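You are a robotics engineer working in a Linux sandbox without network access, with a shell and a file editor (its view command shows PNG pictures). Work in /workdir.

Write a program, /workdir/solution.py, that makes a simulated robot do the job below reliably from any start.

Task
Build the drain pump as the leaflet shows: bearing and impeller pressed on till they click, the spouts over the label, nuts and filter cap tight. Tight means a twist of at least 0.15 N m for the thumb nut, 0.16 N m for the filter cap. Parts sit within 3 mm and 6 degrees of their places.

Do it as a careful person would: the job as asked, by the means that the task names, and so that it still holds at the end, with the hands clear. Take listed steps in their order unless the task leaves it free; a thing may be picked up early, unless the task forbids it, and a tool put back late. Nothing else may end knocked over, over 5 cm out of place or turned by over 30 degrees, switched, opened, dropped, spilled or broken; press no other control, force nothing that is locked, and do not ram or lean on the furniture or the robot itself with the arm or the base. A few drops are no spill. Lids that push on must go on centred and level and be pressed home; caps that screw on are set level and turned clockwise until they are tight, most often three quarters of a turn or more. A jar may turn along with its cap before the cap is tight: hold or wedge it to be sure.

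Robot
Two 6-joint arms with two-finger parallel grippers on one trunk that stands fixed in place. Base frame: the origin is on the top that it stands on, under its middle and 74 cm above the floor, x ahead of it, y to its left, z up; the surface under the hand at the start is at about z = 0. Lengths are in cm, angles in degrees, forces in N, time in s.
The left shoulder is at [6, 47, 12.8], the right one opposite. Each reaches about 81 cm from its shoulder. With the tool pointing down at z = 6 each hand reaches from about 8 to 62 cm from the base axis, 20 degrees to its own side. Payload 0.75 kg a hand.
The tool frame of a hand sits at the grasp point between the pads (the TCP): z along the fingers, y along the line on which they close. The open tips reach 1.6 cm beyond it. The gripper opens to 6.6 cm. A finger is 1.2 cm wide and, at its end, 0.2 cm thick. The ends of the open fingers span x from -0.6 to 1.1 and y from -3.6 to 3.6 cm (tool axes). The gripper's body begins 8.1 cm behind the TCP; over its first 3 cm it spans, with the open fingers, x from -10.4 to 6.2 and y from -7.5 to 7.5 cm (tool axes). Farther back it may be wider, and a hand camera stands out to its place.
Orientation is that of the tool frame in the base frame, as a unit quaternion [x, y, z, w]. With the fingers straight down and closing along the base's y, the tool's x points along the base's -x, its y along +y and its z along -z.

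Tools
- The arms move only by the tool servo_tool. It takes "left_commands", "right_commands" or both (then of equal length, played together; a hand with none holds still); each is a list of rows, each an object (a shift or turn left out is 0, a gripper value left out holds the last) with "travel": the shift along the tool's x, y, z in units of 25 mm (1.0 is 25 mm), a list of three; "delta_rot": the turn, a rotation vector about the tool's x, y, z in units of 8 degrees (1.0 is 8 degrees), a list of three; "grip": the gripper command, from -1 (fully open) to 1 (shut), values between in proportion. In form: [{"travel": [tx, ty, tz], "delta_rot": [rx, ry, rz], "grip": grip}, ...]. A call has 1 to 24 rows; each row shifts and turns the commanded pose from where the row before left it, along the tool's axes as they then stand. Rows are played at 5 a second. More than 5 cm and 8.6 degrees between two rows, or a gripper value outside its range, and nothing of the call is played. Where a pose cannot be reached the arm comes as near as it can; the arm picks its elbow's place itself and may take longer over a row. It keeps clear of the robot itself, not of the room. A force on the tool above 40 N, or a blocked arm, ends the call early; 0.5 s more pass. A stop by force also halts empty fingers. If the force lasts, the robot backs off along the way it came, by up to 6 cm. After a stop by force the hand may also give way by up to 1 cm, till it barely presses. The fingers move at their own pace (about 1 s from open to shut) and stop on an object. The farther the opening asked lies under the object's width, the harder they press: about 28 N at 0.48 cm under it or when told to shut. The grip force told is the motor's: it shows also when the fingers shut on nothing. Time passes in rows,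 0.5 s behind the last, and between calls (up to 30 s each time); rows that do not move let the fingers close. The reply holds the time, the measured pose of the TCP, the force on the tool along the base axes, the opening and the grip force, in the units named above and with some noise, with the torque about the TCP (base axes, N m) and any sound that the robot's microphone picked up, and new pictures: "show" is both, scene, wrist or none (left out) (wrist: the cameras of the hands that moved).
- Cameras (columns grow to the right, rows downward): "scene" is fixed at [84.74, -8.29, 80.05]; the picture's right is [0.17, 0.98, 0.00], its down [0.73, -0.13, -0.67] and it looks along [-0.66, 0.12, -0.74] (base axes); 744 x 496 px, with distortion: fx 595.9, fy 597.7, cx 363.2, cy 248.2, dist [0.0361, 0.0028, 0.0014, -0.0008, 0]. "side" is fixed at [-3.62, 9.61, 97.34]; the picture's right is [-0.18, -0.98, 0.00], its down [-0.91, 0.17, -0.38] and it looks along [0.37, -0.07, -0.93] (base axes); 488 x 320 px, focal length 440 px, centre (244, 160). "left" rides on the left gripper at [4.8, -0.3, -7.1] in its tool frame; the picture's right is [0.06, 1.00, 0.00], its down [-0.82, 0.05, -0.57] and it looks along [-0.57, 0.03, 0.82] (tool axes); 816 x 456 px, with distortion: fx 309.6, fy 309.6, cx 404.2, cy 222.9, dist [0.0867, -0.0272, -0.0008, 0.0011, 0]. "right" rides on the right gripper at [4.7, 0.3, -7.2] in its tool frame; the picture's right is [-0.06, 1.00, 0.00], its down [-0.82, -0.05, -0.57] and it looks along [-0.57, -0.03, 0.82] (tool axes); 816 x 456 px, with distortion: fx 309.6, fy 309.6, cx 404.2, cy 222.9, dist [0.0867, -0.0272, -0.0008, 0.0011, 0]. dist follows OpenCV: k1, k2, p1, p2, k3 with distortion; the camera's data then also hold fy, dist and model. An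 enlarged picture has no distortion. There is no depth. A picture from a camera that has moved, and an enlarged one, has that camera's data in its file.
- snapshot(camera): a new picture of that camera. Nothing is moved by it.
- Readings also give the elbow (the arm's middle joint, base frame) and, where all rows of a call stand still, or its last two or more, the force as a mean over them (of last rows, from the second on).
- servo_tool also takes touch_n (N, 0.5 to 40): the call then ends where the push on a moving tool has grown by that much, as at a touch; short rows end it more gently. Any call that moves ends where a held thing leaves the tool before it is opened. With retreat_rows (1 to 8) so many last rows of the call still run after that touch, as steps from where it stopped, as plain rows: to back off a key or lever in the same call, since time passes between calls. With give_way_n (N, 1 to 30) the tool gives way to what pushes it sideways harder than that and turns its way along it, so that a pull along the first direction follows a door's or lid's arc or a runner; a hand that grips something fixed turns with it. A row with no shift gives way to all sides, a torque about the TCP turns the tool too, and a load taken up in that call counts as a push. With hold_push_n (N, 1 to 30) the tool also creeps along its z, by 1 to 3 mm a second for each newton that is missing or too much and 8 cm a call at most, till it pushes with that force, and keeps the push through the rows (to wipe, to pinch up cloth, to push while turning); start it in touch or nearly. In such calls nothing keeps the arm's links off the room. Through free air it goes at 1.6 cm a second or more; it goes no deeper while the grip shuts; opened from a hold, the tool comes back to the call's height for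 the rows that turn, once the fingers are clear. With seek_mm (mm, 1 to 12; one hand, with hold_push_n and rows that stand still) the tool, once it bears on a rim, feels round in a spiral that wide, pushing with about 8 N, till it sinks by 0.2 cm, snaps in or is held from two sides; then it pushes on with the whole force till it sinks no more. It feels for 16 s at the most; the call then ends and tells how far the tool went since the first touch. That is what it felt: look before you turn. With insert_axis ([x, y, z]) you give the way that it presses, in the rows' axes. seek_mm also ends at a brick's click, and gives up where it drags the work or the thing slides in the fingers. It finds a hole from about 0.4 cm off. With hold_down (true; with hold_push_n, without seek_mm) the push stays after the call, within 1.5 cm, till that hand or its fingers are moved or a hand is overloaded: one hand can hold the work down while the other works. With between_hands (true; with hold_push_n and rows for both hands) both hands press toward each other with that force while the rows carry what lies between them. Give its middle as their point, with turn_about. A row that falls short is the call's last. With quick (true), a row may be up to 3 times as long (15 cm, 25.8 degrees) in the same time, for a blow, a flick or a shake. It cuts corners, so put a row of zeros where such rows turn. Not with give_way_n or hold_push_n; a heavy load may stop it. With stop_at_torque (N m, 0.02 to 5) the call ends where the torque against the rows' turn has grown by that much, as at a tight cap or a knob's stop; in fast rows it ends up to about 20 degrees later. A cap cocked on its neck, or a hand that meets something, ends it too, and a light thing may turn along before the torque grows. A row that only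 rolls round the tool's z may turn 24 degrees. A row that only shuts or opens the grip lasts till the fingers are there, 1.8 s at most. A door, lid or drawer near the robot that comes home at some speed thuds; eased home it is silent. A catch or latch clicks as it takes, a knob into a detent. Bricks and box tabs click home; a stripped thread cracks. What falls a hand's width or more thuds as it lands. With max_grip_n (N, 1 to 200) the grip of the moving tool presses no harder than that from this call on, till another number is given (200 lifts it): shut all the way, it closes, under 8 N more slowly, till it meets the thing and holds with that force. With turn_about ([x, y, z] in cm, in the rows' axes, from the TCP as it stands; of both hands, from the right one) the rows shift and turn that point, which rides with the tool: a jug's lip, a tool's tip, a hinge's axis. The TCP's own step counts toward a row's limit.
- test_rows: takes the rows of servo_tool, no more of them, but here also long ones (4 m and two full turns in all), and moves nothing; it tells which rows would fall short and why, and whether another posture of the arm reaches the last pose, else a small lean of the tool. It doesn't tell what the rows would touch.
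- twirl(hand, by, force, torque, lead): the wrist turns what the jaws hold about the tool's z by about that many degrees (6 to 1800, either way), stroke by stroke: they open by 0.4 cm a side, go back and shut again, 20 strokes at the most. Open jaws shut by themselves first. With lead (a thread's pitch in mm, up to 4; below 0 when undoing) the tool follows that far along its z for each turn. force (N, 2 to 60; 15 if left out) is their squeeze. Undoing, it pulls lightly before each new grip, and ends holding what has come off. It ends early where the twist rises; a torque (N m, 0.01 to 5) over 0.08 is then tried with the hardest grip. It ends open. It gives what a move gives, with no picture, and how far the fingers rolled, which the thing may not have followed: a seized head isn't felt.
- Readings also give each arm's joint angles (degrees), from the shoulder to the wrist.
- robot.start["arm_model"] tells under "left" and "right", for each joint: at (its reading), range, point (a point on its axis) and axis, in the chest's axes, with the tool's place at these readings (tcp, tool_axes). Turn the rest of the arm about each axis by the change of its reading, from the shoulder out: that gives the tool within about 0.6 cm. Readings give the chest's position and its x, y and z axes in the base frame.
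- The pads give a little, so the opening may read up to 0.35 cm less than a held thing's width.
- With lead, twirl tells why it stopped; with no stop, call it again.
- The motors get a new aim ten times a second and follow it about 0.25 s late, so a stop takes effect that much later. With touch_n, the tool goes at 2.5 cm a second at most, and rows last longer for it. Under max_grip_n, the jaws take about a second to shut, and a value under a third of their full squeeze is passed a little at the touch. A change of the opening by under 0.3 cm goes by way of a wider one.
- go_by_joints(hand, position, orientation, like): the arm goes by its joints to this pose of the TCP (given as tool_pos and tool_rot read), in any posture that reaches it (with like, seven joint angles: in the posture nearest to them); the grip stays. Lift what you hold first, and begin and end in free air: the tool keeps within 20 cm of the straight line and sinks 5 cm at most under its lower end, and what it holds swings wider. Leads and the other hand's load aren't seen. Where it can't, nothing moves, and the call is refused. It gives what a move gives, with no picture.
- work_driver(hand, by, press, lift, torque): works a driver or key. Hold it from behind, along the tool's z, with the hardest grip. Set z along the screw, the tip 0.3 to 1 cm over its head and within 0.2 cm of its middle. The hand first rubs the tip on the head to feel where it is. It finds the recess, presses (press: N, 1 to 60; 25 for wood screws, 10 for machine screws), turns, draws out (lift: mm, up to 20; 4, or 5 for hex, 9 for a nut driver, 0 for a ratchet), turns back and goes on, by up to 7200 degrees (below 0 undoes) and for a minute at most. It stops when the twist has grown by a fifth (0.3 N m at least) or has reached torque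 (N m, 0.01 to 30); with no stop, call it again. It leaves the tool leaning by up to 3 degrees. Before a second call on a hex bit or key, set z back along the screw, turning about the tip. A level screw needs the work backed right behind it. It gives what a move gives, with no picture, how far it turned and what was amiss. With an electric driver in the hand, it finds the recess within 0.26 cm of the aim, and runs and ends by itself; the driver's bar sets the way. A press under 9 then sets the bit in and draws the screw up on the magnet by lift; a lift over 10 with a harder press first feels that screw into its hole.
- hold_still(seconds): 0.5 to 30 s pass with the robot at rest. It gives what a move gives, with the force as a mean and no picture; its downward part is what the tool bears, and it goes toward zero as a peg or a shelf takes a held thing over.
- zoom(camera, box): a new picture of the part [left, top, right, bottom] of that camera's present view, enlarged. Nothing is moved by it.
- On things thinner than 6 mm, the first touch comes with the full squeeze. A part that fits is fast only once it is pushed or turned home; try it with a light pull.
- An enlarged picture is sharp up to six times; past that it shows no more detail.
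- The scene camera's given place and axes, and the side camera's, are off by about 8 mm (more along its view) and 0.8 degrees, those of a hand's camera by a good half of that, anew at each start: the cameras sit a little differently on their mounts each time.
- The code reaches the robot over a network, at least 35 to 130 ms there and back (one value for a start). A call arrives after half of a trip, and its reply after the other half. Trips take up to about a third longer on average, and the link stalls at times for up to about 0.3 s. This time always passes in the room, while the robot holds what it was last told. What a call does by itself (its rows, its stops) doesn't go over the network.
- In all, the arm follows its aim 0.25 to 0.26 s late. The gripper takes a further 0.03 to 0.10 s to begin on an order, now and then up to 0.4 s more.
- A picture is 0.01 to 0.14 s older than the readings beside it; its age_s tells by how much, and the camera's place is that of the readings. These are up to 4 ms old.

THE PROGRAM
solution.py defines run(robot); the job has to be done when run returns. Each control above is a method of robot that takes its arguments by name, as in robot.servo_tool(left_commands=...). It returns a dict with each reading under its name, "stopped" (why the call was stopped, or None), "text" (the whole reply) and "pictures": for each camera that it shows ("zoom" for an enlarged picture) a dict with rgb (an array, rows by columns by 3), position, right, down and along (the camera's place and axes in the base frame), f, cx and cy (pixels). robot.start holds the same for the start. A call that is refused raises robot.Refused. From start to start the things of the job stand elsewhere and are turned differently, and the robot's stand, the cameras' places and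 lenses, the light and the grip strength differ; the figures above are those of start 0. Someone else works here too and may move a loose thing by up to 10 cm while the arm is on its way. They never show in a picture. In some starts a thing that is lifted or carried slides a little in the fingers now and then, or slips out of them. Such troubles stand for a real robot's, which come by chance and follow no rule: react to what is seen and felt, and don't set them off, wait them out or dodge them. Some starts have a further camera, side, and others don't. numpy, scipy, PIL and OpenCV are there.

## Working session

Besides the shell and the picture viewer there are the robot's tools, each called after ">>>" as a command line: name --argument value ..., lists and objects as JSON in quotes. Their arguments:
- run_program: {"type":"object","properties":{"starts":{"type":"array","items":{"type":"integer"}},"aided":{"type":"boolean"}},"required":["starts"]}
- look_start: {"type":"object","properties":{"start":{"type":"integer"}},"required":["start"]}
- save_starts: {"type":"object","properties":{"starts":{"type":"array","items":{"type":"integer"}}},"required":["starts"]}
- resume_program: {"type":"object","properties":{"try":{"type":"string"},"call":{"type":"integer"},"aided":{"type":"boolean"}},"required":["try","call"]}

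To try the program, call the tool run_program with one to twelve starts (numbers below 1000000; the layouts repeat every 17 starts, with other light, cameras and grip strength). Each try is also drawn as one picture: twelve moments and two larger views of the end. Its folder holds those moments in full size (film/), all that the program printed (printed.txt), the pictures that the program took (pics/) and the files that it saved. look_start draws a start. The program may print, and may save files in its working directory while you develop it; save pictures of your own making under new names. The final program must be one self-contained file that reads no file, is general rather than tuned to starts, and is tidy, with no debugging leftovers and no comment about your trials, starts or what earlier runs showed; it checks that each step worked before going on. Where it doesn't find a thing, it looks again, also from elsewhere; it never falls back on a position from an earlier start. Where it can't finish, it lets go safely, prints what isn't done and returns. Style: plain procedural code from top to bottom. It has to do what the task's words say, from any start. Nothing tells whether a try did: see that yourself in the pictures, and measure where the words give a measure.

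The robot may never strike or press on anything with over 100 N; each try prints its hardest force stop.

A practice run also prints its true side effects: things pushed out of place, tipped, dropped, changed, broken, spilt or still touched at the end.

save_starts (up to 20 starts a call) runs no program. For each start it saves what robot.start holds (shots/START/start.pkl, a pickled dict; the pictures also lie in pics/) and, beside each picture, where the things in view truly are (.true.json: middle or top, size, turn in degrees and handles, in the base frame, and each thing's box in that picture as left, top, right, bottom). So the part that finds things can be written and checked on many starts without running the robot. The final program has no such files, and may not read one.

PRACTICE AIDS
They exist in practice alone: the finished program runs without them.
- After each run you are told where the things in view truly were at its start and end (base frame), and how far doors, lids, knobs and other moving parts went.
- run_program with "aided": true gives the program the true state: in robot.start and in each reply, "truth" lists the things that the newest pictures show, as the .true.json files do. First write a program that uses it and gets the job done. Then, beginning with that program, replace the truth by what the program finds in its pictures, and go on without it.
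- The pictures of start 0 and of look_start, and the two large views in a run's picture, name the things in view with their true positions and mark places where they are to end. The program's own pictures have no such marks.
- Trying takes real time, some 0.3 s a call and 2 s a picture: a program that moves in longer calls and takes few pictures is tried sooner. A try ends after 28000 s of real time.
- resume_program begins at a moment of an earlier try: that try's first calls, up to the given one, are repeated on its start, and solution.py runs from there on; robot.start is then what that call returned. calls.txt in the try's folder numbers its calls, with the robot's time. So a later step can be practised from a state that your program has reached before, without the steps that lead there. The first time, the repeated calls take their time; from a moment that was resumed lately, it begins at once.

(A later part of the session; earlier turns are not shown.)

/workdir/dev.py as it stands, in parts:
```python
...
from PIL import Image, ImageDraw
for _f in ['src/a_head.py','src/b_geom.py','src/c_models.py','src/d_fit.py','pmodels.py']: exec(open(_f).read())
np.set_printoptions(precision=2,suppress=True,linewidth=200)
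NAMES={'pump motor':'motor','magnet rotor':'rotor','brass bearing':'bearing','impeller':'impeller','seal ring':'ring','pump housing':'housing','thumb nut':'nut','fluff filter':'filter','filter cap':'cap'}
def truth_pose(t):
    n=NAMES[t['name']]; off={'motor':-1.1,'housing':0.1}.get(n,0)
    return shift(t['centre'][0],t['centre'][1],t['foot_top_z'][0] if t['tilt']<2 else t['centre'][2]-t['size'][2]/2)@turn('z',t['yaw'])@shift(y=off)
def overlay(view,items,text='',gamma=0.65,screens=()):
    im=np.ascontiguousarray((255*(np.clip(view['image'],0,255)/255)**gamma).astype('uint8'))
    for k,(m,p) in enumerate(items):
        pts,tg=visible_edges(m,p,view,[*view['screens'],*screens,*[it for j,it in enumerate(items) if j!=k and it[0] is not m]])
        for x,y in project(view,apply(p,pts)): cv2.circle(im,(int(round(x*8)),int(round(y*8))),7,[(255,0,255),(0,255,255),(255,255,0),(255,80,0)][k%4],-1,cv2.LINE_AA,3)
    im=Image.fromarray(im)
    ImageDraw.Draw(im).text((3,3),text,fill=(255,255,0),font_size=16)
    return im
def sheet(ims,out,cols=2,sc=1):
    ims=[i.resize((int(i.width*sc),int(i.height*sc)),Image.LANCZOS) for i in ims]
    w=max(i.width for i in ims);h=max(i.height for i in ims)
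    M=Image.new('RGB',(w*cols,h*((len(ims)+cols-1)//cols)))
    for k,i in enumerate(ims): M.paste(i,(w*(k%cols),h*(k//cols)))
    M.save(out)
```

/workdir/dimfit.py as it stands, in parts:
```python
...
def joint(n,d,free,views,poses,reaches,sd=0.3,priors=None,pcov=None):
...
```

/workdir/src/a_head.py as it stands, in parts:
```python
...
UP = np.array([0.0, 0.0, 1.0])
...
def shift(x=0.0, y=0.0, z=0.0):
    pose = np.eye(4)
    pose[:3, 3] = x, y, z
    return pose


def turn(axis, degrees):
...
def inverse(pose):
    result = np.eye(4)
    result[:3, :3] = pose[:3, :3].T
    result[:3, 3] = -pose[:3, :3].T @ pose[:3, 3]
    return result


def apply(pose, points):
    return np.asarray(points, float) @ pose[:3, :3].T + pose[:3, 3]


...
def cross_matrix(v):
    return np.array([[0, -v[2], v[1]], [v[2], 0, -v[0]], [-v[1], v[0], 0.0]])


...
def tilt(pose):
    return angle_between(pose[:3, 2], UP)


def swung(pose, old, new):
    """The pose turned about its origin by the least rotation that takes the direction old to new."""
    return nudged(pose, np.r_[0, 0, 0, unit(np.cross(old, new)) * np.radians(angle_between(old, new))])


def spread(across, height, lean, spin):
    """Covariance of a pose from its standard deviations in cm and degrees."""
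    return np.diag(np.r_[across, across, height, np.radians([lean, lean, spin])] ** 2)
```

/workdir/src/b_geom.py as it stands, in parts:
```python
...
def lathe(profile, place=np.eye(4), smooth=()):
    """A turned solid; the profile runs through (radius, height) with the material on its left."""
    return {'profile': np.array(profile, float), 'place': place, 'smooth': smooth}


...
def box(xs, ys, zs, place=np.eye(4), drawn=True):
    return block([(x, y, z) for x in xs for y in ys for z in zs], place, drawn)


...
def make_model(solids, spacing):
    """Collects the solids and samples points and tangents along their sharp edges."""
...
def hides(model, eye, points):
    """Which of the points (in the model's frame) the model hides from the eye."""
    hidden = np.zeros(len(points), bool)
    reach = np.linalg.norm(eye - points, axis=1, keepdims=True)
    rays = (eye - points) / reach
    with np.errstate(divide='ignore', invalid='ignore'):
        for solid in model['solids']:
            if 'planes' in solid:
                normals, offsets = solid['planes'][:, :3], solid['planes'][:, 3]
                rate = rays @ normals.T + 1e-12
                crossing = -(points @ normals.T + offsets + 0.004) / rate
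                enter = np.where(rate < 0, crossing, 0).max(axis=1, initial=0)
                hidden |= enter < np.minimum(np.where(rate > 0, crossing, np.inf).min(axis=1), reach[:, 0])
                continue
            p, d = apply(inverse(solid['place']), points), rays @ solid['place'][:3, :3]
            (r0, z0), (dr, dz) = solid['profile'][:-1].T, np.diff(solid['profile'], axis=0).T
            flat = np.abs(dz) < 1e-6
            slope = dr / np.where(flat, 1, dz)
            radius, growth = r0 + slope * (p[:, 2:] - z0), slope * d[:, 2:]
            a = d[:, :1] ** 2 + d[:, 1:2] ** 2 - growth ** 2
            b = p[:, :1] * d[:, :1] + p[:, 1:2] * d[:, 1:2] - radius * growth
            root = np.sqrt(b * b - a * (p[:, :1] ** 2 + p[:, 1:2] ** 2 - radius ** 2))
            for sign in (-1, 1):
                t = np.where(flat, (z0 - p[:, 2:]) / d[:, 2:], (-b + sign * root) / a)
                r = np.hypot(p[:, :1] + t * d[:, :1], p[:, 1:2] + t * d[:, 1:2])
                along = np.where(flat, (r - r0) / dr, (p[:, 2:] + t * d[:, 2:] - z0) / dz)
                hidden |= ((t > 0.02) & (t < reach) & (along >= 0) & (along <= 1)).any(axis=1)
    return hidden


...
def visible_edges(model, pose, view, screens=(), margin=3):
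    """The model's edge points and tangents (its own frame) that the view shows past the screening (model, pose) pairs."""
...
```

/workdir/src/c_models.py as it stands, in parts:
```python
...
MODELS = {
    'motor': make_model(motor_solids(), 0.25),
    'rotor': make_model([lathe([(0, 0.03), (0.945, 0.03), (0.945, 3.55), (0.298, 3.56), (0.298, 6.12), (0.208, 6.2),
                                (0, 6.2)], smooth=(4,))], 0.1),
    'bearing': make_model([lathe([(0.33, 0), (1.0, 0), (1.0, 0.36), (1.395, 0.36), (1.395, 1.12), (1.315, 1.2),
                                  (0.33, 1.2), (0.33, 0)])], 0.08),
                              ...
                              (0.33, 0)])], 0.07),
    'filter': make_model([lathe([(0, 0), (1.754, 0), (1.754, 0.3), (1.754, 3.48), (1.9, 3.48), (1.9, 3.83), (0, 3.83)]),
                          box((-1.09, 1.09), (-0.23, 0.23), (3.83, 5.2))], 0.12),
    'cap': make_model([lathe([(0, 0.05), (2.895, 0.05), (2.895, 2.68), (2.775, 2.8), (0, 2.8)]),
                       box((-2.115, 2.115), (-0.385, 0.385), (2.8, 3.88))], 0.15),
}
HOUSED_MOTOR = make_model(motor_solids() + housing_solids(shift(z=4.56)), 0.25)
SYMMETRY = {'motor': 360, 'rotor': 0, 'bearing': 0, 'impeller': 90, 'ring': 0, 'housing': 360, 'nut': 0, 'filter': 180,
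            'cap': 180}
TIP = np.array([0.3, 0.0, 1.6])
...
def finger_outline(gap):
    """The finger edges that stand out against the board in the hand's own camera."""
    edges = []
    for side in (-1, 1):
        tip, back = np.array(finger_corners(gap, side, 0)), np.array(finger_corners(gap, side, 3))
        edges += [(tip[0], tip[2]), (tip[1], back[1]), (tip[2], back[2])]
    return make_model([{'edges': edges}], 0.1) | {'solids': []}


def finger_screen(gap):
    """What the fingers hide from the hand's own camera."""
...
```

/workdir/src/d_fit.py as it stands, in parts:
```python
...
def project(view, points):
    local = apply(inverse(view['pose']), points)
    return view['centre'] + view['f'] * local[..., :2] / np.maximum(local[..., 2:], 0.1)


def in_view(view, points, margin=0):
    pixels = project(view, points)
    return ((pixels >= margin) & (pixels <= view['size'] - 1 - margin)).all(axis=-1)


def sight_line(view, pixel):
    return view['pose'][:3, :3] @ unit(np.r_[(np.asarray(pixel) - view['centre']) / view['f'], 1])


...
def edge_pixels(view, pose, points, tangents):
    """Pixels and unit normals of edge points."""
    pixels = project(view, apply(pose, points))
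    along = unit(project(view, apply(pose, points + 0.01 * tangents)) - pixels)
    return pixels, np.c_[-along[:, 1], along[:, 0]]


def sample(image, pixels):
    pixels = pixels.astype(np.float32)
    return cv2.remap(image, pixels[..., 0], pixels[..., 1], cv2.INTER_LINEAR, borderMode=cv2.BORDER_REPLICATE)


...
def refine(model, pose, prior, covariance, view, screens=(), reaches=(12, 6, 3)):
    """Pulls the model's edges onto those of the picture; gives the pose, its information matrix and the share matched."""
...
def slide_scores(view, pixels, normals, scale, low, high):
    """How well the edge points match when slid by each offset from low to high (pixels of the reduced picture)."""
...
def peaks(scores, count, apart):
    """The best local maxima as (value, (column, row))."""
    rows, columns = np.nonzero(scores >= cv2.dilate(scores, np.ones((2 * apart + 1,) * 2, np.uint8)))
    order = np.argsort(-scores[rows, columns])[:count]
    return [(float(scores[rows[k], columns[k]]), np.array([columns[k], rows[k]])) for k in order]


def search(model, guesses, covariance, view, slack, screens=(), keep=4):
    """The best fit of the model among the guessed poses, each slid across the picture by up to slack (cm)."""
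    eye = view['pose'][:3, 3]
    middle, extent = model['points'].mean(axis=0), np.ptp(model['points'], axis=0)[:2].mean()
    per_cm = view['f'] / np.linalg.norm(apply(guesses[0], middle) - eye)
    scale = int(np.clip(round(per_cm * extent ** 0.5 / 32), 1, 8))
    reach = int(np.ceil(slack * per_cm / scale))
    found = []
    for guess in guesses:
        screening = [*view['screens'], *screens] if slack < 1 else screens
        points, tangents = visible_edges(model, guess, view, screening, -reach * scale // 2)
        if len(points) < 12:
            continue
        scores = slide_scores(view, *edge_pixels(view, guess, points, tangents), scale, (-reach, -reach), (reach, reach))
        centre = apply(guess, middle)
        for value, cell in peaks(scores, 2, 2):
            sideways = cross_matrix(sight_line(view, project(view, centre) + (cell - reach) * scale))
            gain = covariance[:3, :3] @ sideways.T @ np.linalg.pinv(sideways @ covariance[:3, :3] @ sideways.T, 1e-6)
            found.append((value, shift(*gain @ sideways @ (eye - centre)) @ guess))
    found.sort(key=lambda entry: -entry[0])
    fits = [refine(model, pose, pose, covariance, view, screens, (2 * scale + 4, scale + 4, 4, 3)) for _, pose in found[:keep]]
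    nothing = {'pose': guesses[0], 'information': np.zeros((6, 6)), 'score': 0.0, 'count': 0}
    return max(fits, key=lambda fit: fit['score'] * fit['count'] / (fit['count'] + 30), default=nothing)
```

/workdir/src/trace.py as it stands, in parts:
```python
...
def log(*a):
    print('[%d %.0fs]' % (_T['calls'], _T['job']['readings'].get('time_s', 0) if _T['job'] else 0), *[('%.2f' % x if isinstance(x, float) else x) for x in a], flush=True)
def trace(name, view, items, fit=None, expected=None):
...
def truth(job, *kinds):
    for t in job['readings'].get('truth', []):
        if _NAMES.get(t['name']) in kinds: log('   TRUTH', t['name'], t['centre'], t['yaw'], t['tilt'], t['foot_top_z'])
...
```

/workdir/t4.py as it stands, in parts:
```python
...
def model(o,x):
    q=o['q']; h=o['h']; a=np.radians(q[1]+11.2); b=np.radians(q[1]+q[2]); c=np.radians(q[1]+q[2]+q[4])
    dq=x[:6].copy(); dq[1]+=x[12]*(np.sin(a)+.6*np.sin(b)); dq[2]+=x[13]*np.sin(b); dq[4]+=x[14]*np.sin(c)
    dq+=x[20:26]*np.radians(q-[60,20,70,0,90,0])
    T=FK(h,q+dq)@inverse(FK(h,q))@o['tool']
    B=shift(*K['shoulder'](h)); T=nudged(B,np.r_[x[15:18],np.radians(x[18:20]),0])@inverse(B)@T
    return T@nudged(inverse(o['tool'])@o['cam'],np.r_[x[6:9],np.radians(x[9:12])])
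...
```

View /workdir/pics/m.png

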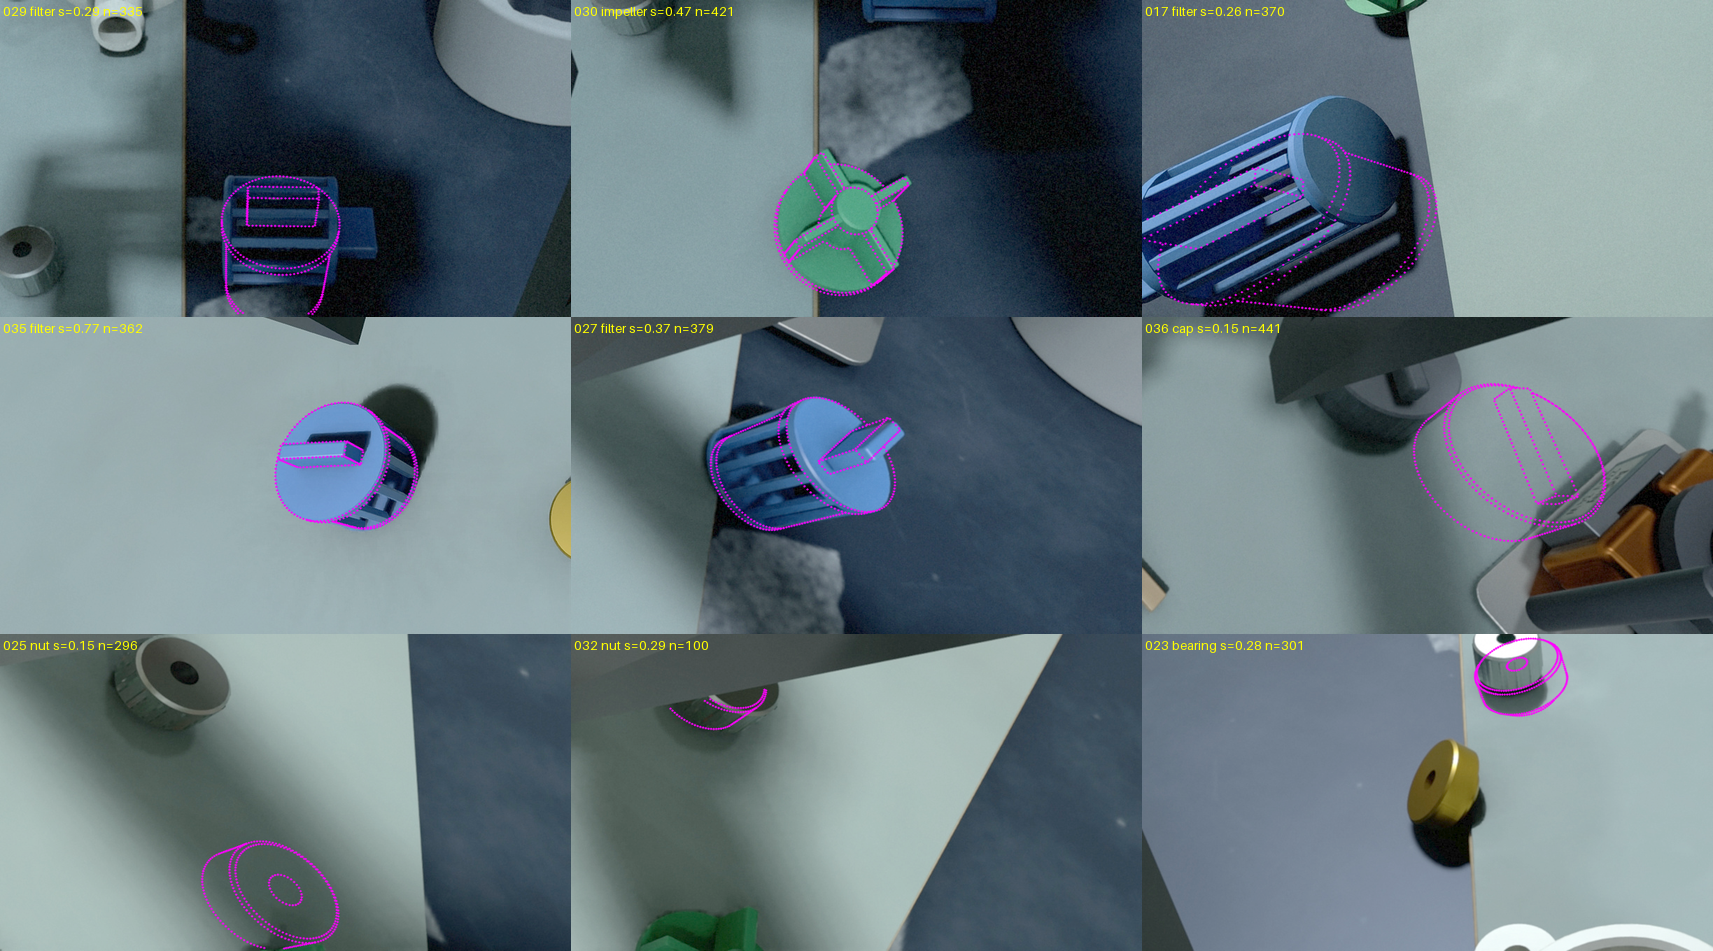

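```bash
cd /workdir && cat dimfit.py; grep -n "filter" -A6 pmodels.py | head -40
```

```text
exec(open('dev.py').read())
_fr=fractions; TAPE=[]; MODE=[None]
def fractions(length,spacing,least=1):
    if MODE[0]=='play':
        MODE[1]+=1
        return TAPE[MODE[1]-1] if MODE[1]<=len(TAPE) else _fr(length,spacing,least)
    f=_fr(length,spacing,least)
    if MODE[0]=='rec': TAPE.append(f)
    return f
def allpts(m,eye):
    o=outlines(m,eye); return np.vstack([m['points'],o[0]]),np.vstack([m['tangents'],o[1]])
def joint(n,d,free,views,poses,reaches,sd=0.3,priors=None,pcov=None):
    d=dict(d); d0=dict(d)
    for reach in reaches:
        K=len(free); data=[]
        for v,p in zip(views,poses):
            eye=apply(inverse(p),v['pose'][:3,3])
            TAPE.clear(); MODE[:]=['rec']; m=build(n,d); P,T=allpts(m,eye)
            keep=in_view(v,apply(p,P),3)&~hides(m,eye,P)&(np.abs((unit(eye-P)*T).sum(1))<.97)
            for sm,sp in v['screens']: keep&=~hides(sm,apply(inverse(sp),v['pose'][:3,3]),apply(inverse(sp)@p,P))
            px,nr=edge_pixels(v,p,P[keep],T[keep]); Jd=np.zeros((len(px),K))
            for k,key in enumerate(free):
                MODE[:]=['play',0]; Q,_=allpts(build(n,{**d,key:d[key]+1e-3}),eye)
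                if len(Q)==len(P):
                    dd=((project(v,apply(p,Q[keep]))-px)*nr).sum(1)/1e-3
                    dd[np.linalg.norm(Q-P,axis=1)[keep]>0.01]=0; Jd[:,k]=dd
            MODE[:]=[None]
            data.append((edge_jacobian(v,p,P[keep],nr),Jd,*edges_across(v,px,nr,reach)))
        N=6*len(views)+K; x=np.zeros(N)
        for sigma in np.geomspace(reach/2.2,max(reach/8,.7),12):
            H=np.zeros((N,N)); g=np.zeros(N); sc=[]
            for i,(Jp,Jd,pl,w) in enumerate(data):
                idx=np.r_[6*i:6*i+6,N-K:N]; J=np.c_[Jp,Jd]
                pull=w*np.exp(-.5*((pl-(J@x[idx])[:,None])/sigma)**2); tot=pull.sum(1); tr=tot/(tot+.15)/sigma**2*.2
                H[np.ix_(idx,idx)]+=J.T@(J*tr[:,None]); g[idx]+=J.T@(tr*(pull*pl).sum(1)/(tot+1e-9))
                sc.append((w*np.exp(-.5*((pl-(J@x[idx])[:,None])/1.2)**2)).max(1).mean())
                W=np.linalg.inv(spread(1,1,3,3) if pcov is None else pcov); H[6*i:6*i+6,6*i:6*i+6]+=W
                if priors: g[6*i:6*i+6]-=W@step_between(priors[i],poses[i])
            H[np.arange(N-K,N),np.arange(N-K,N)]+=1/sd**2; g[N-K:]-=np.array([d[k]-d0[k] for k in free])/sd**2
            x=np.linalg.solve(H,g)
        poses=[nudged(p,x[6*i:6*i+6]) for i,p in enumerate(poses)]
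        for k,key in enumerate(free): d[key]+=x[N-K+k]
    print(n,np.array(sc),'dict('+','.join(f'{k}={d[k]:.3f}' for k in d)+')')
    return d,poses
10:'filter':dict(r=1.9,h=3.8,t=3.45,H=5.2,tw=1.1,tt=0.3,br=1.8,bh=0.25),
11-'cap':dict(r=2.85,h=2.7,c=0.15,H=3.9,tw=2.2,tt=0.4),
12-}
13-D0['motor']=dict(pw=6.57,pb=6.98,pf=-4.77,pt=0.245,pc=0.8,R=5.6,pr=0.59,ph=7.58,H=9.26,sr=0.293,fr=3.7,ft=4.55,fb=3.8,ab=3.95,so=2.7,si=2.38,st=5.35,sc=0.12,br=1.065,aw=0.386,cx=3.1,cy=-4.0,ct=3.400,lx=2.45,ly=-4.76,ly2=-4.05,lt=2.78,lb=0.25,mx=1.9,mt=2.35,mb=0.7)
14-def rounded(x0,x1,y0,y1,r):
15-    return [(cx+r*np.cos(a),cy+r*np.sin(a)) for k,(cx,cy) in enumerate([(x1-r,y1-r),(x0+r,y1-r),(x0+r,y0+r),(x1-r,y0+r)]) for a in np.radians(90*k+np.arange(0,91,22.5))]
16-def build(name,d):
--
42:    if name=='filter': return make_model([lathe([(0,0),(d.br,0),(d.br,d.bh),(d.br,d.t),(d.r,d.t),(d.r,d.h),(0,d.h)]),box((-d.tw,d.tw),(-d.tt,d.tt),(d.h,d.H))],0.12)
43-    if name=='cap': return make_model([lathe([(0,0),(d.r,0),(d.r,d.h-d.c),(d.r-d.c,d.h),(0,d.h)]),box((-d.tw,d.tw),(-d.tt,d.tt),(d.h,d.H))],0.15)
```

```bash
cd /workdir && RAW=1 C=2 S=.9 python tv.py 015_start30 17 015_start31 27 015_start33 32 012_start7 58
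```

```text
(no output)
```

View /workdir/pics/m.png

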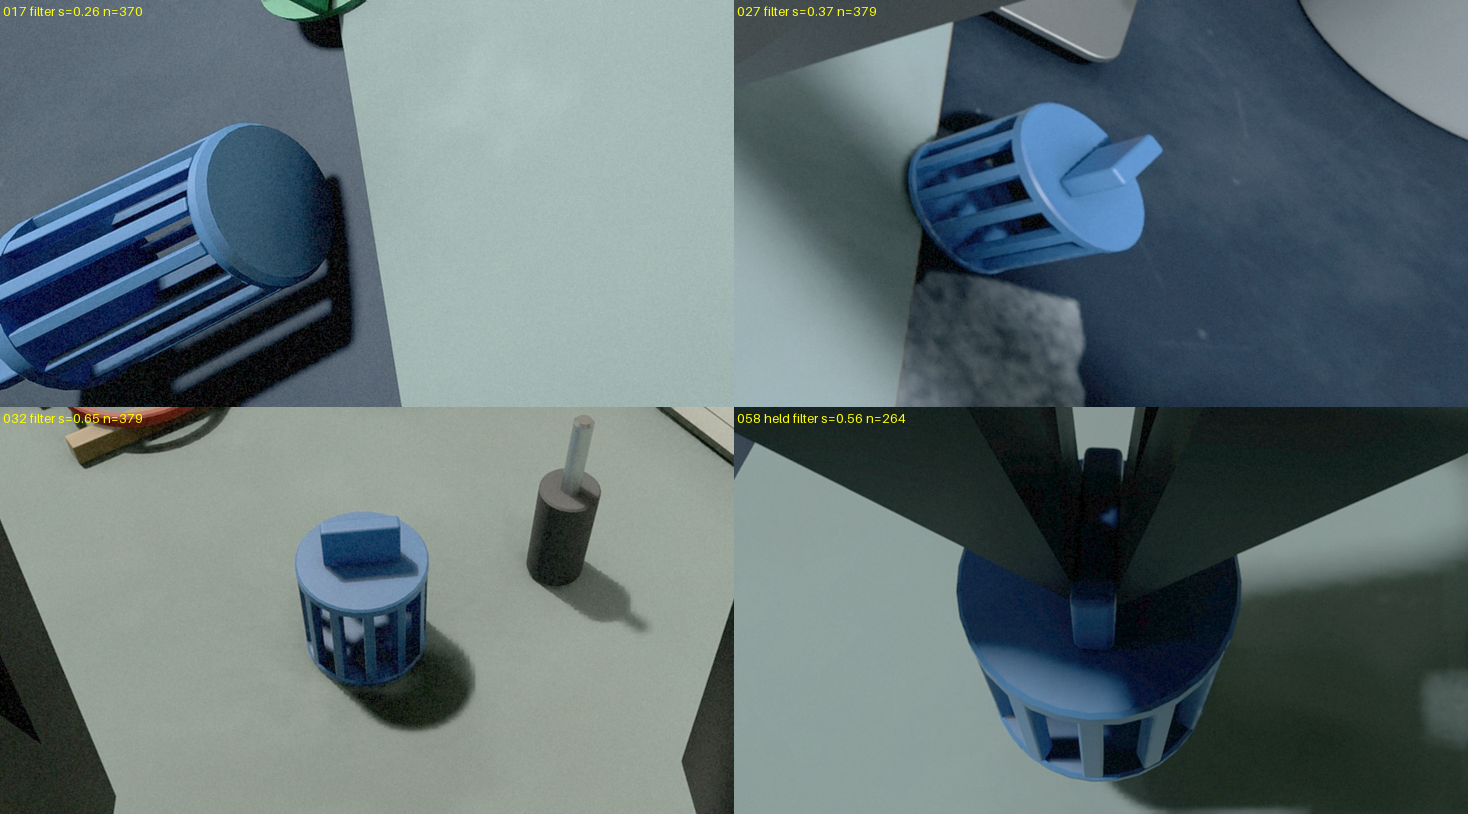

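```bash
cd /workdir && python - <<'E'
s=open('src/b_geom.py').read()
s=s.replace("""                hidden |= enter < np.minimum(np.where(rate > 0, crossing, np.inf).min(axis=1), reach[:, 0])
                continue
""","""                hidden |= enter < np.minimum(np.where(rate > 0, crossing, np.inf).min(axis=1), reach[:, 0])
            if 'profile' not in solid:
                continue
""")
open('src/b_geom.py','w').write(s)
s=open('src/c_models.py').read()
s=s.replace(" | {'solids': []}","")
open('src/c_models.py','w').write(s)
E
cat >> dev.py <<'E'
def traces(d):
    out={}
    with open((d if '/' in d else 'runs/'+d)+'/trace.pkl','rb') as f:
        while True:
            try: t=pickle.load(f)
            except Exception: return out
            out[t['n']]=t
def view_of(t):
    v=dict(t['view']); v['image']=cv2.imdecode(t['jpg'],1).astype(np.float32); v['fields']={}
    v['screens']=[(finger_screen(t['gap']),v['tool'])] if 'tool' in v else []
    return v
E
cat > t9.py <<'E'
exec(open('dimfit.py').read())
from types import SimpleNamespace as NS
def build(name,d):
    d=NS(**d)
    if name=='filter':
        ribs={'edges':[apply(turn('z',a),[(d.rr,y,d.bh),(d.rr,y,d.t)]) for a in np.arange(d.N)*360/d.N for y in (-d.rw,d.rw)]}
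        return make_model([lathe([(0,0),(d.cr,0),(d.br,d.ch),(d.br,d.bh),(0,d.bh)]),lathe([(1.6,d.t),(1.6,d.bh)],smooth=(0,1)),ribs,lathe([(0,d.t),(d.r,d.t),(d.r,d.h-d.c),(d.r-d.c,d.h),(0,d.h)],smooth=(3,)),box((-d.tw,d.tw),(-d.tt,d.tt),(d.h,d.H))],0.14)
    if name=='cap': return make_model([lathe([(0,0),(d.r,0.0),(d.r,d.h-d.c),(d.r-d.c,d.h),(0,d.h)]),box((-d.tw,d.tw),(-d.tt,d.tt),(d.h,d.H))],0.15)
    if name=='nut': return make_model([lathe([(d.i,0),(.7,0),(.7,d.b),(d.r,d.b),(d.r,d.h-d.c),(d.r-d.c,d.h),(d.i,d.h),(d.i,0)])],0.07)
def gather(kind,least):
    V=[];P=[]
    for r in sorted(glob.glob('runs/015_*')):
        for t in traces(r).values():
            if t['name']==kind and t['fit']['score']>least and tilt(t['poses'][0])<3: V.append(view_of(t)); P.append(t['poses'][0])
    return V,P
def level(p,v):
    e=v['pose'][:3,3]; q=swung(p,p[:3,2],UP); q[:3,3]=e+(p[:3,3]-e)*(e[2]-.9)/(e[2]-p[2,3]); return q
V,P=gather('filter',.58)
for N in (10,12):
    d=dict(N=N,rr=1.72,rw=.18,bh=.4,ch=.2,cr=1.6,br=1.8,t=3.48,r=1.9,h=3.8,c=.06,tw=1.09,tt=.23,H=5.2)
    d,Q=joint('filter',d,['rr','rw','bh','br','t','h','tw','tt','r','ch'],V,[level(p,v) for p,v in zip(P,V)],(8,6,4,3,3),priors=[level(p,v) for p,v in zip(P,V)],pcov=spread(1,.15,.5,3))
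sheet([overlay(v,[(build('filter',d),q)]) for v,q in zip(V,Q)][:4],'pics/m.png',2,.9)
for k in ('filter','cap','nut','bearing','rotor','impeller','housing','motor','ring'):
    V,P=gather(k,.58); z=np.array([p[2,3] for p in P]); print(k,len(z),np.percentile(z,[25,50,75]))
E
python t9.py
```

```text
filter [0.55 0.58 0.65 0.51 0.65 0.54 0.52 0.62 0.63 0.54] dict(N=10.000,rr=1.809,rw=0.209,bh=0.215,ch=0.215,cr=1.600,br=1.912,t=3.511,r=1.913,h=3.821,c=0.060,tw=1.078,tt=0.232,H=5.200)
filter [0.76 0.73 0.79 0.76 0.79 0.64 0.76 0.75 0.72 0.71] dict(N=12.000,rr=1.894,rw=0.142,bh=0.224,ch=0.224,cr=1.600,br=1.917,t=3.517,r=1.915,h=3.828,c=0.060,tw=1.074,tt=0.233,H=5.200)
filter 10 [0.84 0.92 1.01]
cap 13 [0.86 0.9  0.93]
nut 57 [0.94 1.01 1.06]
bearing 16 [0.93 0.99 1.02]
rotor 17 [0.91 0.98 1.02]
impeller 15 [0.82 0.98 1.07]
housing 10 [0.77 0.81 0.96]
motor 9 [0.76 0.89 1.  ]
ring 12 [1.59 1.65 1.68]
```

View /workdir/pics/m.png

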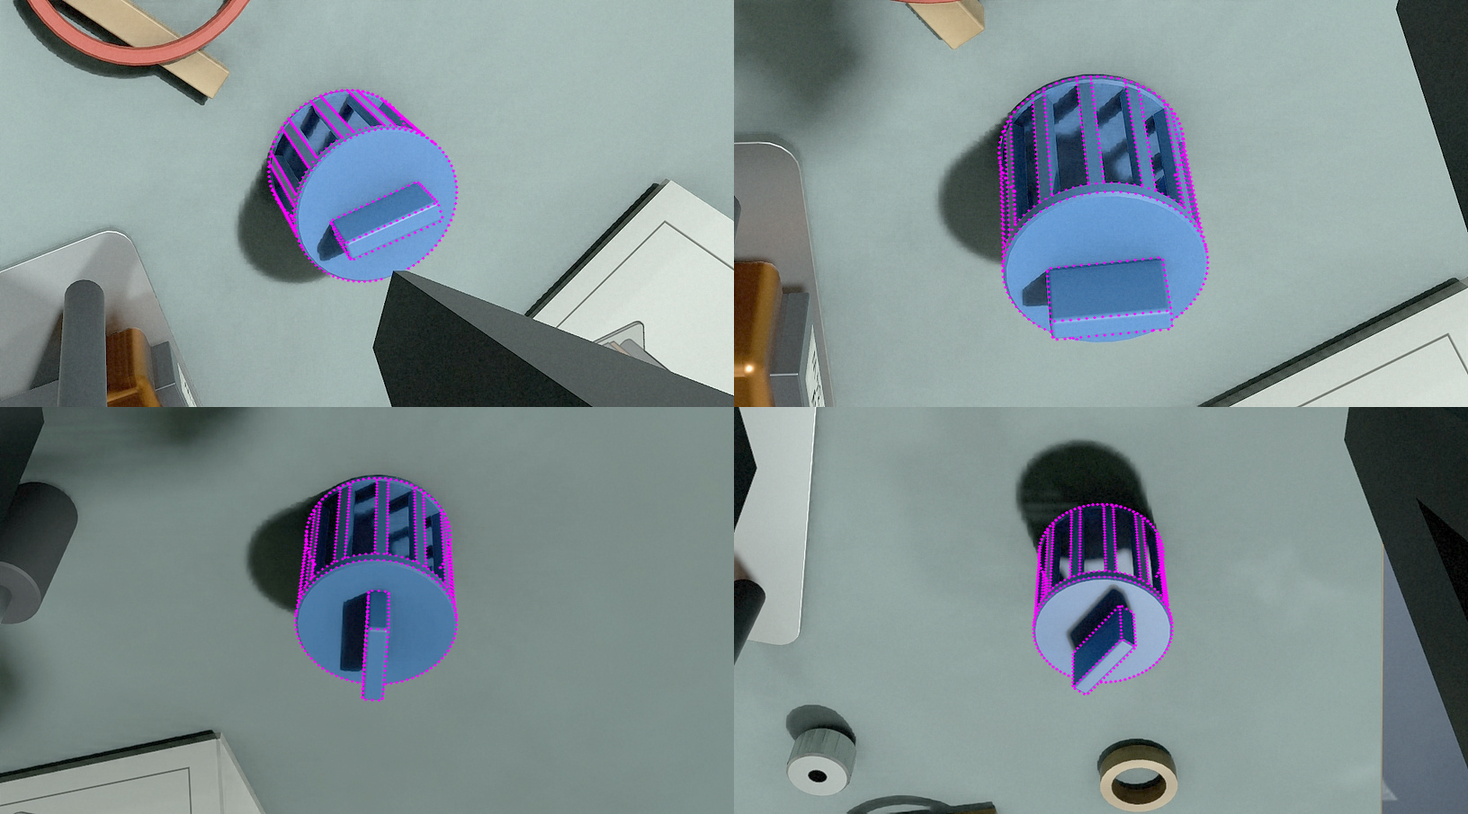

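```bash
cd /workdir && python - <<'E'
s=open('src/c_models.py').read()
old=s[s.index("    'filter': make_model"):s.index("    'cap': make_model")]
new="""    'filter': make_model([lathe([(0, 0), (1.7, 0), (1.905, 0.21), (0, 0.21)]), lathe([(1.75, 3.5), (1.75, 0.2)], smooth=(0, 1)),
                          {'edges': [apply(turn('z', angle), [(1.885, y, 0.35), (1.885, y, 3.5)])
                                     for angle in range(0, 360, 30) for y in (-0.145, 0.145)]},
                          lathe([(0, 3.5), (1.905, 3.5), (1.905, 3.76), (1.85, 3.81), (0, 3.81)], smooth=(3,)),
                          box((-1.075, 1.075), (-0.233, 0.233), (3.81, 5.18))], 0.14),
"""
s=s.replace(old,new)
s=s.replace("""(2.8, 3.88))], 0.15),
""","""(2.8, 3.88))], 0.15),
    'collar': make_model([lathe([(1.1, 0), (1.5, 0), (1.5, 0.9), (1.1, 0.9), (1.1, 0)])], 0.1),
""").replace("'cap': 180}","'cap': 180, 'collar': 0}")
open('src/c_models.py','w').write(s)
s=open('src/d_fit.py').read()
old=s[s.index('def search'):]
new='''def middle_of(model):
    return (model['points'].min(axis=0) + model['points'].max(axis=0)) * (0, 0, 0.5)


def matches(model, guesses, covariance, view, slack, screens=(), keep=4, least=0.0):
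    """Fits of the model from the guessed poses that match best when slid across the picture by up to slack (cm)."""
    eye, middle = view['pose'][:3, 3], middle_of(model)
    per_cm = view['f'] / np.linalg.norm(apply(guesses[0], middle) - eye)
    scale = int(np.clip(round(per_cm * np.ptp(model['points'], axis=0)[:2].mean() ** 0.5 / (32 if slack < 4 else 20)), 1, 8))
    reach = int(np.ceil(slack * per_cm / scale))
    found = []
    for guess in guesses:
        screening = [*view['screens'], *screens] if slack < 1 else screens if slack < 4 else ()
        points, tangents = visible_edges(model, guess, view, screening, -reach * scale // 2)
        if len(points) < 12:
            continue
        scores = slide_scores(view, *edge_pixels(view, guess, points, tangents), scale, (-reach, -reach), (reach, reach))
        found += [(value, guess, (cell - reach) * scale) for value, cell in peaks(scores, 3, 3) if value > least]
    fits = []
    for value, guess, offset in sorted(found, key=lambda entry: -entry[0])[:keep]:
        centre = apply(guess, middle)
        sideways = cross_matrix(sight_line(view, project(view, centre) + offset))
        gain = covariance[:3, :3] @ sideways.T @ np.linalg.pinv(sideways @ covariance[:3, :3] @ sideways.T, 1e-6)
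        pose = shift(*gain @ sideways @ (eye - centre)) @ guess
        fits.append(refine(model, pose, pose, covariance, view, screens, (2 * scale + 4, scale + 4, 4, 3)) | {'value': value})
    return sorted(fits, key=lambda fit: -fit['score'] * fit['count'] / (fit['count'] + 30))


def search(model, guesses, covariance, view, slack, screens=(), keep=4):
    """The best fit of the model from the guessed poses."""
    nothing = {'pose': guesses[0], 'information': np.zeros((6, 6)), 'score': 0.0, 'count': 0}
    return (matches(model, guesses, covariance, view, slack, screens, keep) + [nothing])[0]


def tint(model, pose, view):
    """The median colour of the picture inside the model's outline."""
    eye, pixels = view['pose'][:3, 3], project(view, apply(pose, model['points']))
    grid = np.stack(np.meshgrid(*np.linspace(pixels.min(axis=0), pixels.max(axis=0), 24).T), axis=2)
    rays = np.dstack([(grid - view['centre']) / view['f'], np.ones((24, 24))]).reshape(-1, 3) @ view['pose'][:3, :3].T
    inside = hides(model, apply(inverse(pose), eye), apply(inverse(pose), eye + 200 * rays)) & in_view(view, eye + rays)
    for screen, place in view['screens']:
        inside &= ~hides(screen, apply(inverse(place), eye), apply(inverse(place), eye + 200 * rays))
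    return np.median(sample(view['image'], grid).reshape(-1, 3)[inside], axis=0) if inside.any() else np.ones(3)


'''
s=s.replace(old,new); open('src/d_fit.py','w').write(s)
E
cat > t10.py <<'E'
exec(open('dev.py').read())
cv2.setNumThreads(1)
def spins(kind): return np.arange(0,SYMMETRY[kind],6 if SYMMETRY[kind]==360 else 15) if SYMMETRY[kind] else [0]
out=[]
for r in sys.argv[2:]:
    T=traces('015_start'+r); truth=pickle.load(open(f'runs/015_start{r}/truth.pkl','rb')); t0=time.time(); tk={}
    V=[(view_of(t),[float(x) for x in t['name'].split()[1:]]) for t in T.values() if t['name'].startswith('scene')]
    for kind,m in MODELS.items():
        t1=time.time()
        for i,(v,c) in enumerate(V):
            for f in matches(m,[shift(*c,1.7 if kind=='ring' else .9)@turn('z',a) for a in spins(kind)],spread(5,.3,1.5,5),v,12,keep=2 if SYMMETRY[kind] else 4,least=.1):
                p=f['pose'][:3,3]; d=min([np.hypot(*(truth_pose(t)[:2,3]-p[:2])) for t in truth if NAMES.get(t['name'])==kind]+[99])
                out.append(dict(run=r,kind=kind,view=i+1,cell=c,pose=f['pose'],score=f['score'],count=f['count'],value=f['value'],d=d,tint=tint(m,f['pose'],v),grey=np.percentile(v['image'][::4,::4].reshape(-1,3),75,axis=0)))
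        tk[kind]=round(time.time()-t1,1)
    print(r,time.time()-t0,tk,flush=True)
pickle.dump(out,open(sys.argv[1],'wb'))
E
export OMP_NUM_THREADS=1 OPENBLAS_NUM_THREADS=1; python t10.py a.pkl 18 19 20 21 22 23 & python t10.py b.pkl 25 26 30 31 32 33 | tail -1; wait
cat > t11.py <<'E'
exec(open('dev.py').read())
O=pickle.load(open('a.pkl','rb'))+pickle.load(open('b.pkl','rb'))
for kind in MODELS:
    print(kind)
    s1=s2=''
    for r in sorted({o['run'] for o in O}):
        C=sorted([o for o in O if o['run']==r and o['kind']==kind and 8<o['pose'][0,3]<49],key=lambda o:-o['score']); U=[]
        for o in C:
            if all(np.linalg.norm(o['pose'][:2,3]-u['pose'][:2,3])>2 for u in U): U.append(o)
        if kind=='collar':
            for o in U: o['d']=0 if 23<o['pose'][0,3]<30 and 4<o['pose'][1,3]<26 and o['tint'][0]>o['tint'][2] else 99
        s1+=' %s:'%r+','.join('%d/%d'%(100*o['score'],100*o['value']) for o in [o for o in U if o['d']<3.5][:3 if kind=='nut' else 1])
        s2+=' %s:'%r+','.join('%d/%d'%(100*o['score'],100*o['value']) for o in [o for o in U if o['d']>=3.5][:1])
    print('  T',s1); print('  F',s2)
E
python t11.py
```

```text
18 26.472331285476685 {'motor': 8.8, 'rotor': 1.9, 'bearing': 0.9, 'impeller': 1.3, 'ring': 0.6, 'housing': 8.4, 'nut': 0.8, 'filter': 1.7, 'cap': 1.4, 'collar': 0.6}
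19 26.14364743232727 {'motor': 8.3, 'rotor': 1.7, 'bearing': 0.8, 'impeller': 1.5, 'ring': 0.8, 'housing': 8.6, 'nut': 0.7, 'filter': 1.9, 'cap': 1.3, 'collar': 0.6}
20 22.08057713508606 {'motor': 7.6, 'rotor': 1.3, 'bearing': 0.7, 'impeller': 0.9, 'ring': 0.4, 'housing': 7.4, 'nut': 0.6, 'filter': 1.4, 'cap': 1.3, 'collar': 0.5}
21 26.990655183792114 {'motor': 8.9, 'rotor': 1.8, 'bearing': 0.8, 'impeller': 1.7, 'ring': 0.7, 'housing': 8.6, 'nut': 0.8, 'filter': 1.6, 'cap': 1.4, 'collar': 0.6}
22 26.834349393844604 {'motor': 9.3, 'rotor': 1.8, 'bearing': 0.8, 'impeller': 1.2, 'ring': 0.6, 'housing': 8.5, 'nut': 0.8, 'filter': 1.8, 'cap': 1.4, 'collar': 0.6}
33 27.30453634262085 {'motor': 9.6, 'rotor': 1.9, 'bearing': 0.8, 'impeller': 1.5, 'ring': 0.5, 'housing': 8.9, 'nut': 0.8, 'filter': 1.4, 'cap': 1.3, 'collar': 0.5}
23 24.997016429901123 {'motor': 8.7, 'rotor': 1.9, 'bearing': 0.7, 'impeller': 1.3, 'ring': 0.4, 'housing': 8.4, 'nut': 0.7, 'filter': 1.4, 'cap': 1.1, 'collar': 0.4}
motor
  T  18:62/18 19:71/21 20:64/18 21:73/24 22:61/21 23:66/24 25:70/19 26:68/19 30:70/19 31:75/30 32:56/11 33:42/21
  F  18:26/13 19:29/13 20:24/10 21:19/14 22:23/11 23:26/10 25:25/14 26:23/10 30:25/11 31:22/11 32:23/11 33:22/11
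rotor
  T  18:77/41 19:82/38 20:87/32 21:74/24 22:70/14 23:76/25 25:60/26 26:61/14 30:59/15 31:76/31 32:76/28 33:67/27
  F  18:40/12 19:47/17 20:45/12 21:43/17 22:49/21 23:42/15 25:41/16 26:45/18 30:52/18 31:45/16 32:52/14 33:43/15
bearing
  T  18: 19:68/38 20:82/29 21:76/38 22: 23:78/44 25:78/42 26:79/40 30:70/28 31:70/30 32:77/47 33:67/23
  F  18:76/29 19:65/28 20:60/24 21:74/24 22:66/16 23:73/26 25:65/27 26:46/14 30:69/21 31:71/26 32:69/25 33:68/28
impeller
  T  18: 19:67/18 20:26/11 21:72/23 22:72/24 23: 25:72/21 26:74/29 30:63/20 31:66/20 32:73/21 33:70/11
  F  18:67/22 19:27/10 20:36/12 21:37/10 22:38/12 23:28/15 25:35/15 26:40/10 30:31/13 31:38/15 32:34/12 33:30/13
ring
  T  18:82/34 19:86/33 20:90/41 21:83/37 22:87/21 23:82/38 25:82/35 26:57/26 30:85/35 31:78/39 32:40/16 33:79/39
  F  18:47/21 19:56/33 20:57/27 21:50/26 22:46/28 23:48/29 25:56/34 26:54/32 30:52/19 31:55/34 32:45/26 33:37/15
housing
  T  18:83/21 19:80/14 20:80/15 21:78/21 22:73/19 23:77/25 25:79/23 26:39/11 30:77/20 31:47/15 32:80/17 33:78/22
  F  18: 19:28/11 20:23/10 21:24/12 22:22/10 23:28/10 25:29/10 26:24/12 30: 31:24/10 32:17/26 33:18/10
nut
  T  18:80/38,73/29 19:79/36,75/38,68/29 20:83/22,71/18,35/12 21:79/29,79/35,70/32 22:82/41,78/40,73/30 23:73/32,71/23,68/40 25:78/34,64/28 26:84/33,77/42 30:80/38,77/28,72/21 31:68/19,60/23 32:77/32,69/27,65/34 33:71/36,68/36,65/32
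  F  18:77/36 19:58/20 20:55/20 21:60/28 22:58/27 23:54/29 25:59/32 26:59/24 30:50/28 31:59/36 32:54/23 33:54/24
filter
  T  18:67/22 19:68/29 20:75/14 21:72/17 22:72/18 23: 25:71/18 26:74/25 30: 31:25/11 32:63/19 33:69/26
  F  18:33/14 19:33/11 20:35/12 21:40/14 22:32/13 23:34/12 25:28/18 26:36/12 30:35/15 31:29/12 32:35/16 33:27/11
cap
  T  18:74/26 19:80/25 20:61/27 21:74/30 22:75/28 23:66/34 25:74/25 26:65/28 30:64/16 31:63/27 32:67/34 33:76/35
  F  18:44/25 19:46/20 20:45/24 21:49/25 22:46/25 23:48/24 25:44/24 26:43/19 30:45/26 31:49/28 32:36/16 33:47/30
collar
  T  18:52/30 19:60/22 20: 21:60/21 22: 23:60/23 25:54/28 26: 30:63/16 31:58/21 32:58/23 33:60/22
  F  18:40/16 19:40/15 20:58/22 21:36/10 22:60/22 23:39/20 25:44/17 26:44/12 30:37/17 31:40/16 32:47/23 33:35/16
```

```bash
cd /workdir && cat > t12.py <<'E'
exec(open('dev.py').read())
O=pickle.load(open('a.pkl','rb'))+pickle.load(open('b.pkl','rb'))
def ch(t): t=np.asarray(t)+4; return np.log(t[0]/t[1]),np.log(t[2]/t[1])
for kind in MODELS:
    C=[o for o in O if o['kind']==kind and o['score']>.52 and 8<o['pose'][0,3]<49]
    if kind=='collar':
        for o in C: o['d']=0
    for name,S in (('T',[o for o in C if o['d']<3.5]),('F',[o for o in C if o['d']>=3.5])):
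        if not S: continue
        A=np.array([(*ch(o['tint']),o['tint'].mean(),o['tint'].mean()/o['grey'].mean(),o['pose'][2,3],tilt(o['pose'])) for o in S])
        print(kind,name,len(S),A.min(0),np.median(A,0),A.max(0))
    A=[]
    for r in sorted(glob.glob('runs/015_*')):
        for t in traces(r).values():
            if t['name']==kind and t['fit']['score']>.55:
                v=view_of(t); c=tint(MODELS[kind],t['poses'][0],v); A.append((*ch(c),c.mean(),c.mean()/np.percentile(v['image'].mean(2),75)))
    if A: A=np.array(A); print('   hand',len(A),A.min(0),np.median(A,0),A.max(0))
E
python t12.py
```

```text
motor T 24 [-0.15 -0.22 17.68  0.13 -0.48  0.16] [-0.06 -0.07 32.75  0.34  0.89  0.54] [ 0.09  0.08 71.57  0.63  1.64  4.8 ]
   hand 13 [-0.21 -0.15 34.83  0.24] [-0.07  0.01 55.23  0.52] [ 0.    0.06 94.21  0.81]
rotor T 23 [-0.31 -0.1   5.81  0.05  0.28  0.05] [-0.15 -0.05 26.15  0.26  0.78  0.59] [-0.05  0.06 39.13  0.34  1.08  2.48]
rotor F 2 [-0.3  -0.51 12.95  0.15  0.52  1.05] [ 0.01 -0.25 44.69  0.32  0.79  4.27] [ 0.31  0.   76.44  0.49  1.05  7.5 ]
   hand 17 [-0.3  -0.12  4.61  0.04] [-0.17 -0.02 19.42  0.15] [-0.1   0.11 70.29  0.53]
bearing T 13 [ 0.14 -1.69 13.53  0.13  0.48  0.05] [ 0.21 -1.26 64.16  0.52  0.9   0.53] [  0.36  -0.98 115.91   1.01   1.2    2.15]
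bearing F 36 [-0.27 -1.55 13.36  0.14  0.32  0.38] [-0.08 -0.22 59.54  0.54  0.97  1.92] [  0.23  -0.08 118.63   0.82   1.43   3.2 ]
   hand 16 [ 0.02 -1.75  6.9   0.08] [ 0.19 -1.34 44.75  0.43] [  0.4   -0.67 202.43   1.85]
impeller T 25 [-1.35 -0.96 11.33  0.07  0.4   0.03] [-1.04 -0.49 43.63  0.4   0.97  0.47] [-0.52 -0.28 77.93  0.62  1.26  1.35]
impeller F 4 [-0.87 -0.49 44.22  0.28  0.15  1.55] [-0.82 -0.47 45.07  0.29  0.25  1.71] [-0.79 -0.45 45.84  0.29  0.35  1.85]
   hand 16 [-1.6  -0.84 18.64  0.11] [-1.04 -0.47 47.27  0.45] [ -0.77  -0.35 114.49   0.7 ]
ring T 17 [ 0.55 -0.25 43.92  0.38  0.69  0.18] [ 0.7  -0.21 76.56  0.67  1.63  0.69] [  0.78  -0.14 110.58   0.77   2.18   2.47]
ring F 8 [-0.23 -0.09 13.98  0.13  1.26  0.48] [-0.06  0.03 28.71  0.21  1.57  2.47] [ -0.05   0.11 135.71   1.18   1.78   3.23]
   hand 16 [ 0.37 -0.49 18.8   0.2 ] [ 0.97 -0.24 45.87  0.36] [  1.38  -0.1  109.9    0.8 ]
housing T 33 [-0.15 -0.13 66.52  0.7  -0.66  0.04] [ -0.07  -0.09 112.66   0.99   0.4    0.35] [ -0.    -0.05 153.22   1.2    1.76   1.28]
   hand 13 [-0.17 -0.16 68.11  0.61] [ -0.06  -0.08 109.33   0.88] [  0.01  -0.02 146.77   1.11]
nut T 49 [-0.18 -0.26 21.49  0.16  0.29  0.07] [-0.09 -0.05 82.23  0.66  0.8   1.15] [ -0.01   0.01 132.73   1.14   1.17   3.41]
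nut F 48 [-1.09 -0.45  1.39  0.01  0.45  0.16] [-0.08 -0.08 78.19  0.63  0.7   1.93] [  0.01   0.11 225.97   1.7    1.23   4.24]
   hand 59 [-0.27 -0.26 15.55  0.22] [ -0.07  -0.02 109.98   0.89] [  0.02   0.03 253.85   2.15]
filter T 32 [-0.96  0.36 25.33  0.21  0.17  0.11] [-0.72  0.44 47.25  0.41  0.94  0.84] [-0.44  0.53 98.06  0.85  1.56  1.49]
   hand 12 [-1.08  0.36 23.23  0.27] [-0.59  0.45 90.43  0.73] [ -0.5    0.65 124.67   0.86]
cap T 38 [-0.24 -0.04 27.87  0.21 -0.13  0.11] [-0.12  0.03 66.77  0.54  0.75  0.63] [-0.05  0.11 98.53  0.71  1.67  1.4 ]
   hand 13 [-0.19 -0.04 69.08  0.52] [-0.1   0.04 86.44  0.72] [ -0.03   0.11 109.05   0.87]
collar T 32 [-0.2  -0.5  25.17  0.22 -0.05  2.65] [-0.   -0.27 56.15  0.47  0.87  3.66] [  0.19  -0.05 114.18   0.92   1.11   5.6 ]
```

```bash
cd /workdir && cat > t13.py <<'E'
exec(open('dimfit.py').read())
from types import SimpleNamespace as NS
def build(name,d):
    d=NS(**d); return make_model([lathe([(d.i,0),(d.r,0),(d.r,d.h),(d.i,d.h),(d.i,0)])],0.1)
O=pickle.load(open('a.pkl','rb'))+pickle.load(open('b.pkl','rb'))
C=[o for o in O if o['kind']=='collar' and o['score']>.5 and 1.35<o['tint'][0]/o['tint'][2]<2.4]
print([(o['run'],o['pose'][:2,3].round()) for o in C])
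V=[view_of(traces('015_start'+o['run'])[o['view']]) for o in C]; P=[o['pose'] for o in C]
def level(p,v):
    e=v['pose'][:3,3]; q=swung(p,p[:3,2],UP); q[:3,3]=e+(p[:3,3]-e)*(e[2]-.9)/(e[2]-p[2,3]); return q
P=[level(p,v) for p,v in zip(P,V)]
d,Q=joint('collar',dict(i=1.1,r=1.5,h=.8),['i','r','h'],V,P,(6,4,3,3),priors=P,pcov=spread(1,.1,.5,3))
for q,v in zip(Q,V): t=tint(build('',d),q,v)+4; print(np.log(t[[0,2]]/t[1]),end='')
E
python t13.py
```

```text
[('18', array([27., 16.])), ('18', array([27., 16.])), ('19', array([25., 12.])), ('19', array([25., 12.])), ('19', array([25., 12.])), ('20', array([23., 11.])), ('20', array([23., 11.])), ('25', array([24.,  9.])), ('25', array([24.,  9.])), ('30', array([25., 11.])), ('30', array([25., 11.])), ('30', array([25., 11.])), ('30', array([25., 11.])), ('32', array([25., 12.])), ('33', array([25., 14.])), ('33', array([25., 14.]))]
collar [0.76 0.76 0.77 0.77 0.77 0.82 0.83 0.75 0.81 0.86 0.8  0.8  0.8  0.9  0.79 0.79] dict(i=0.988,r=1.407,h=0.692)
[ 0.16 -0.44][ 0.14 -0.47][ 0.16 -0.49][ 0.16 -0.49][ 0.17 -0.48][ 0.18 -0.63][ 0.17 -0.62][ 0.21 -0.49][ 0.21 -0.5 ][ 0.12 -0.3 ][ 0.15 -0.29][ 0.15 -0.29][ 0.15 -0.29][ 0.12 -0.34][ 0.09 -0.35][ 0.09 -0.35]
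```

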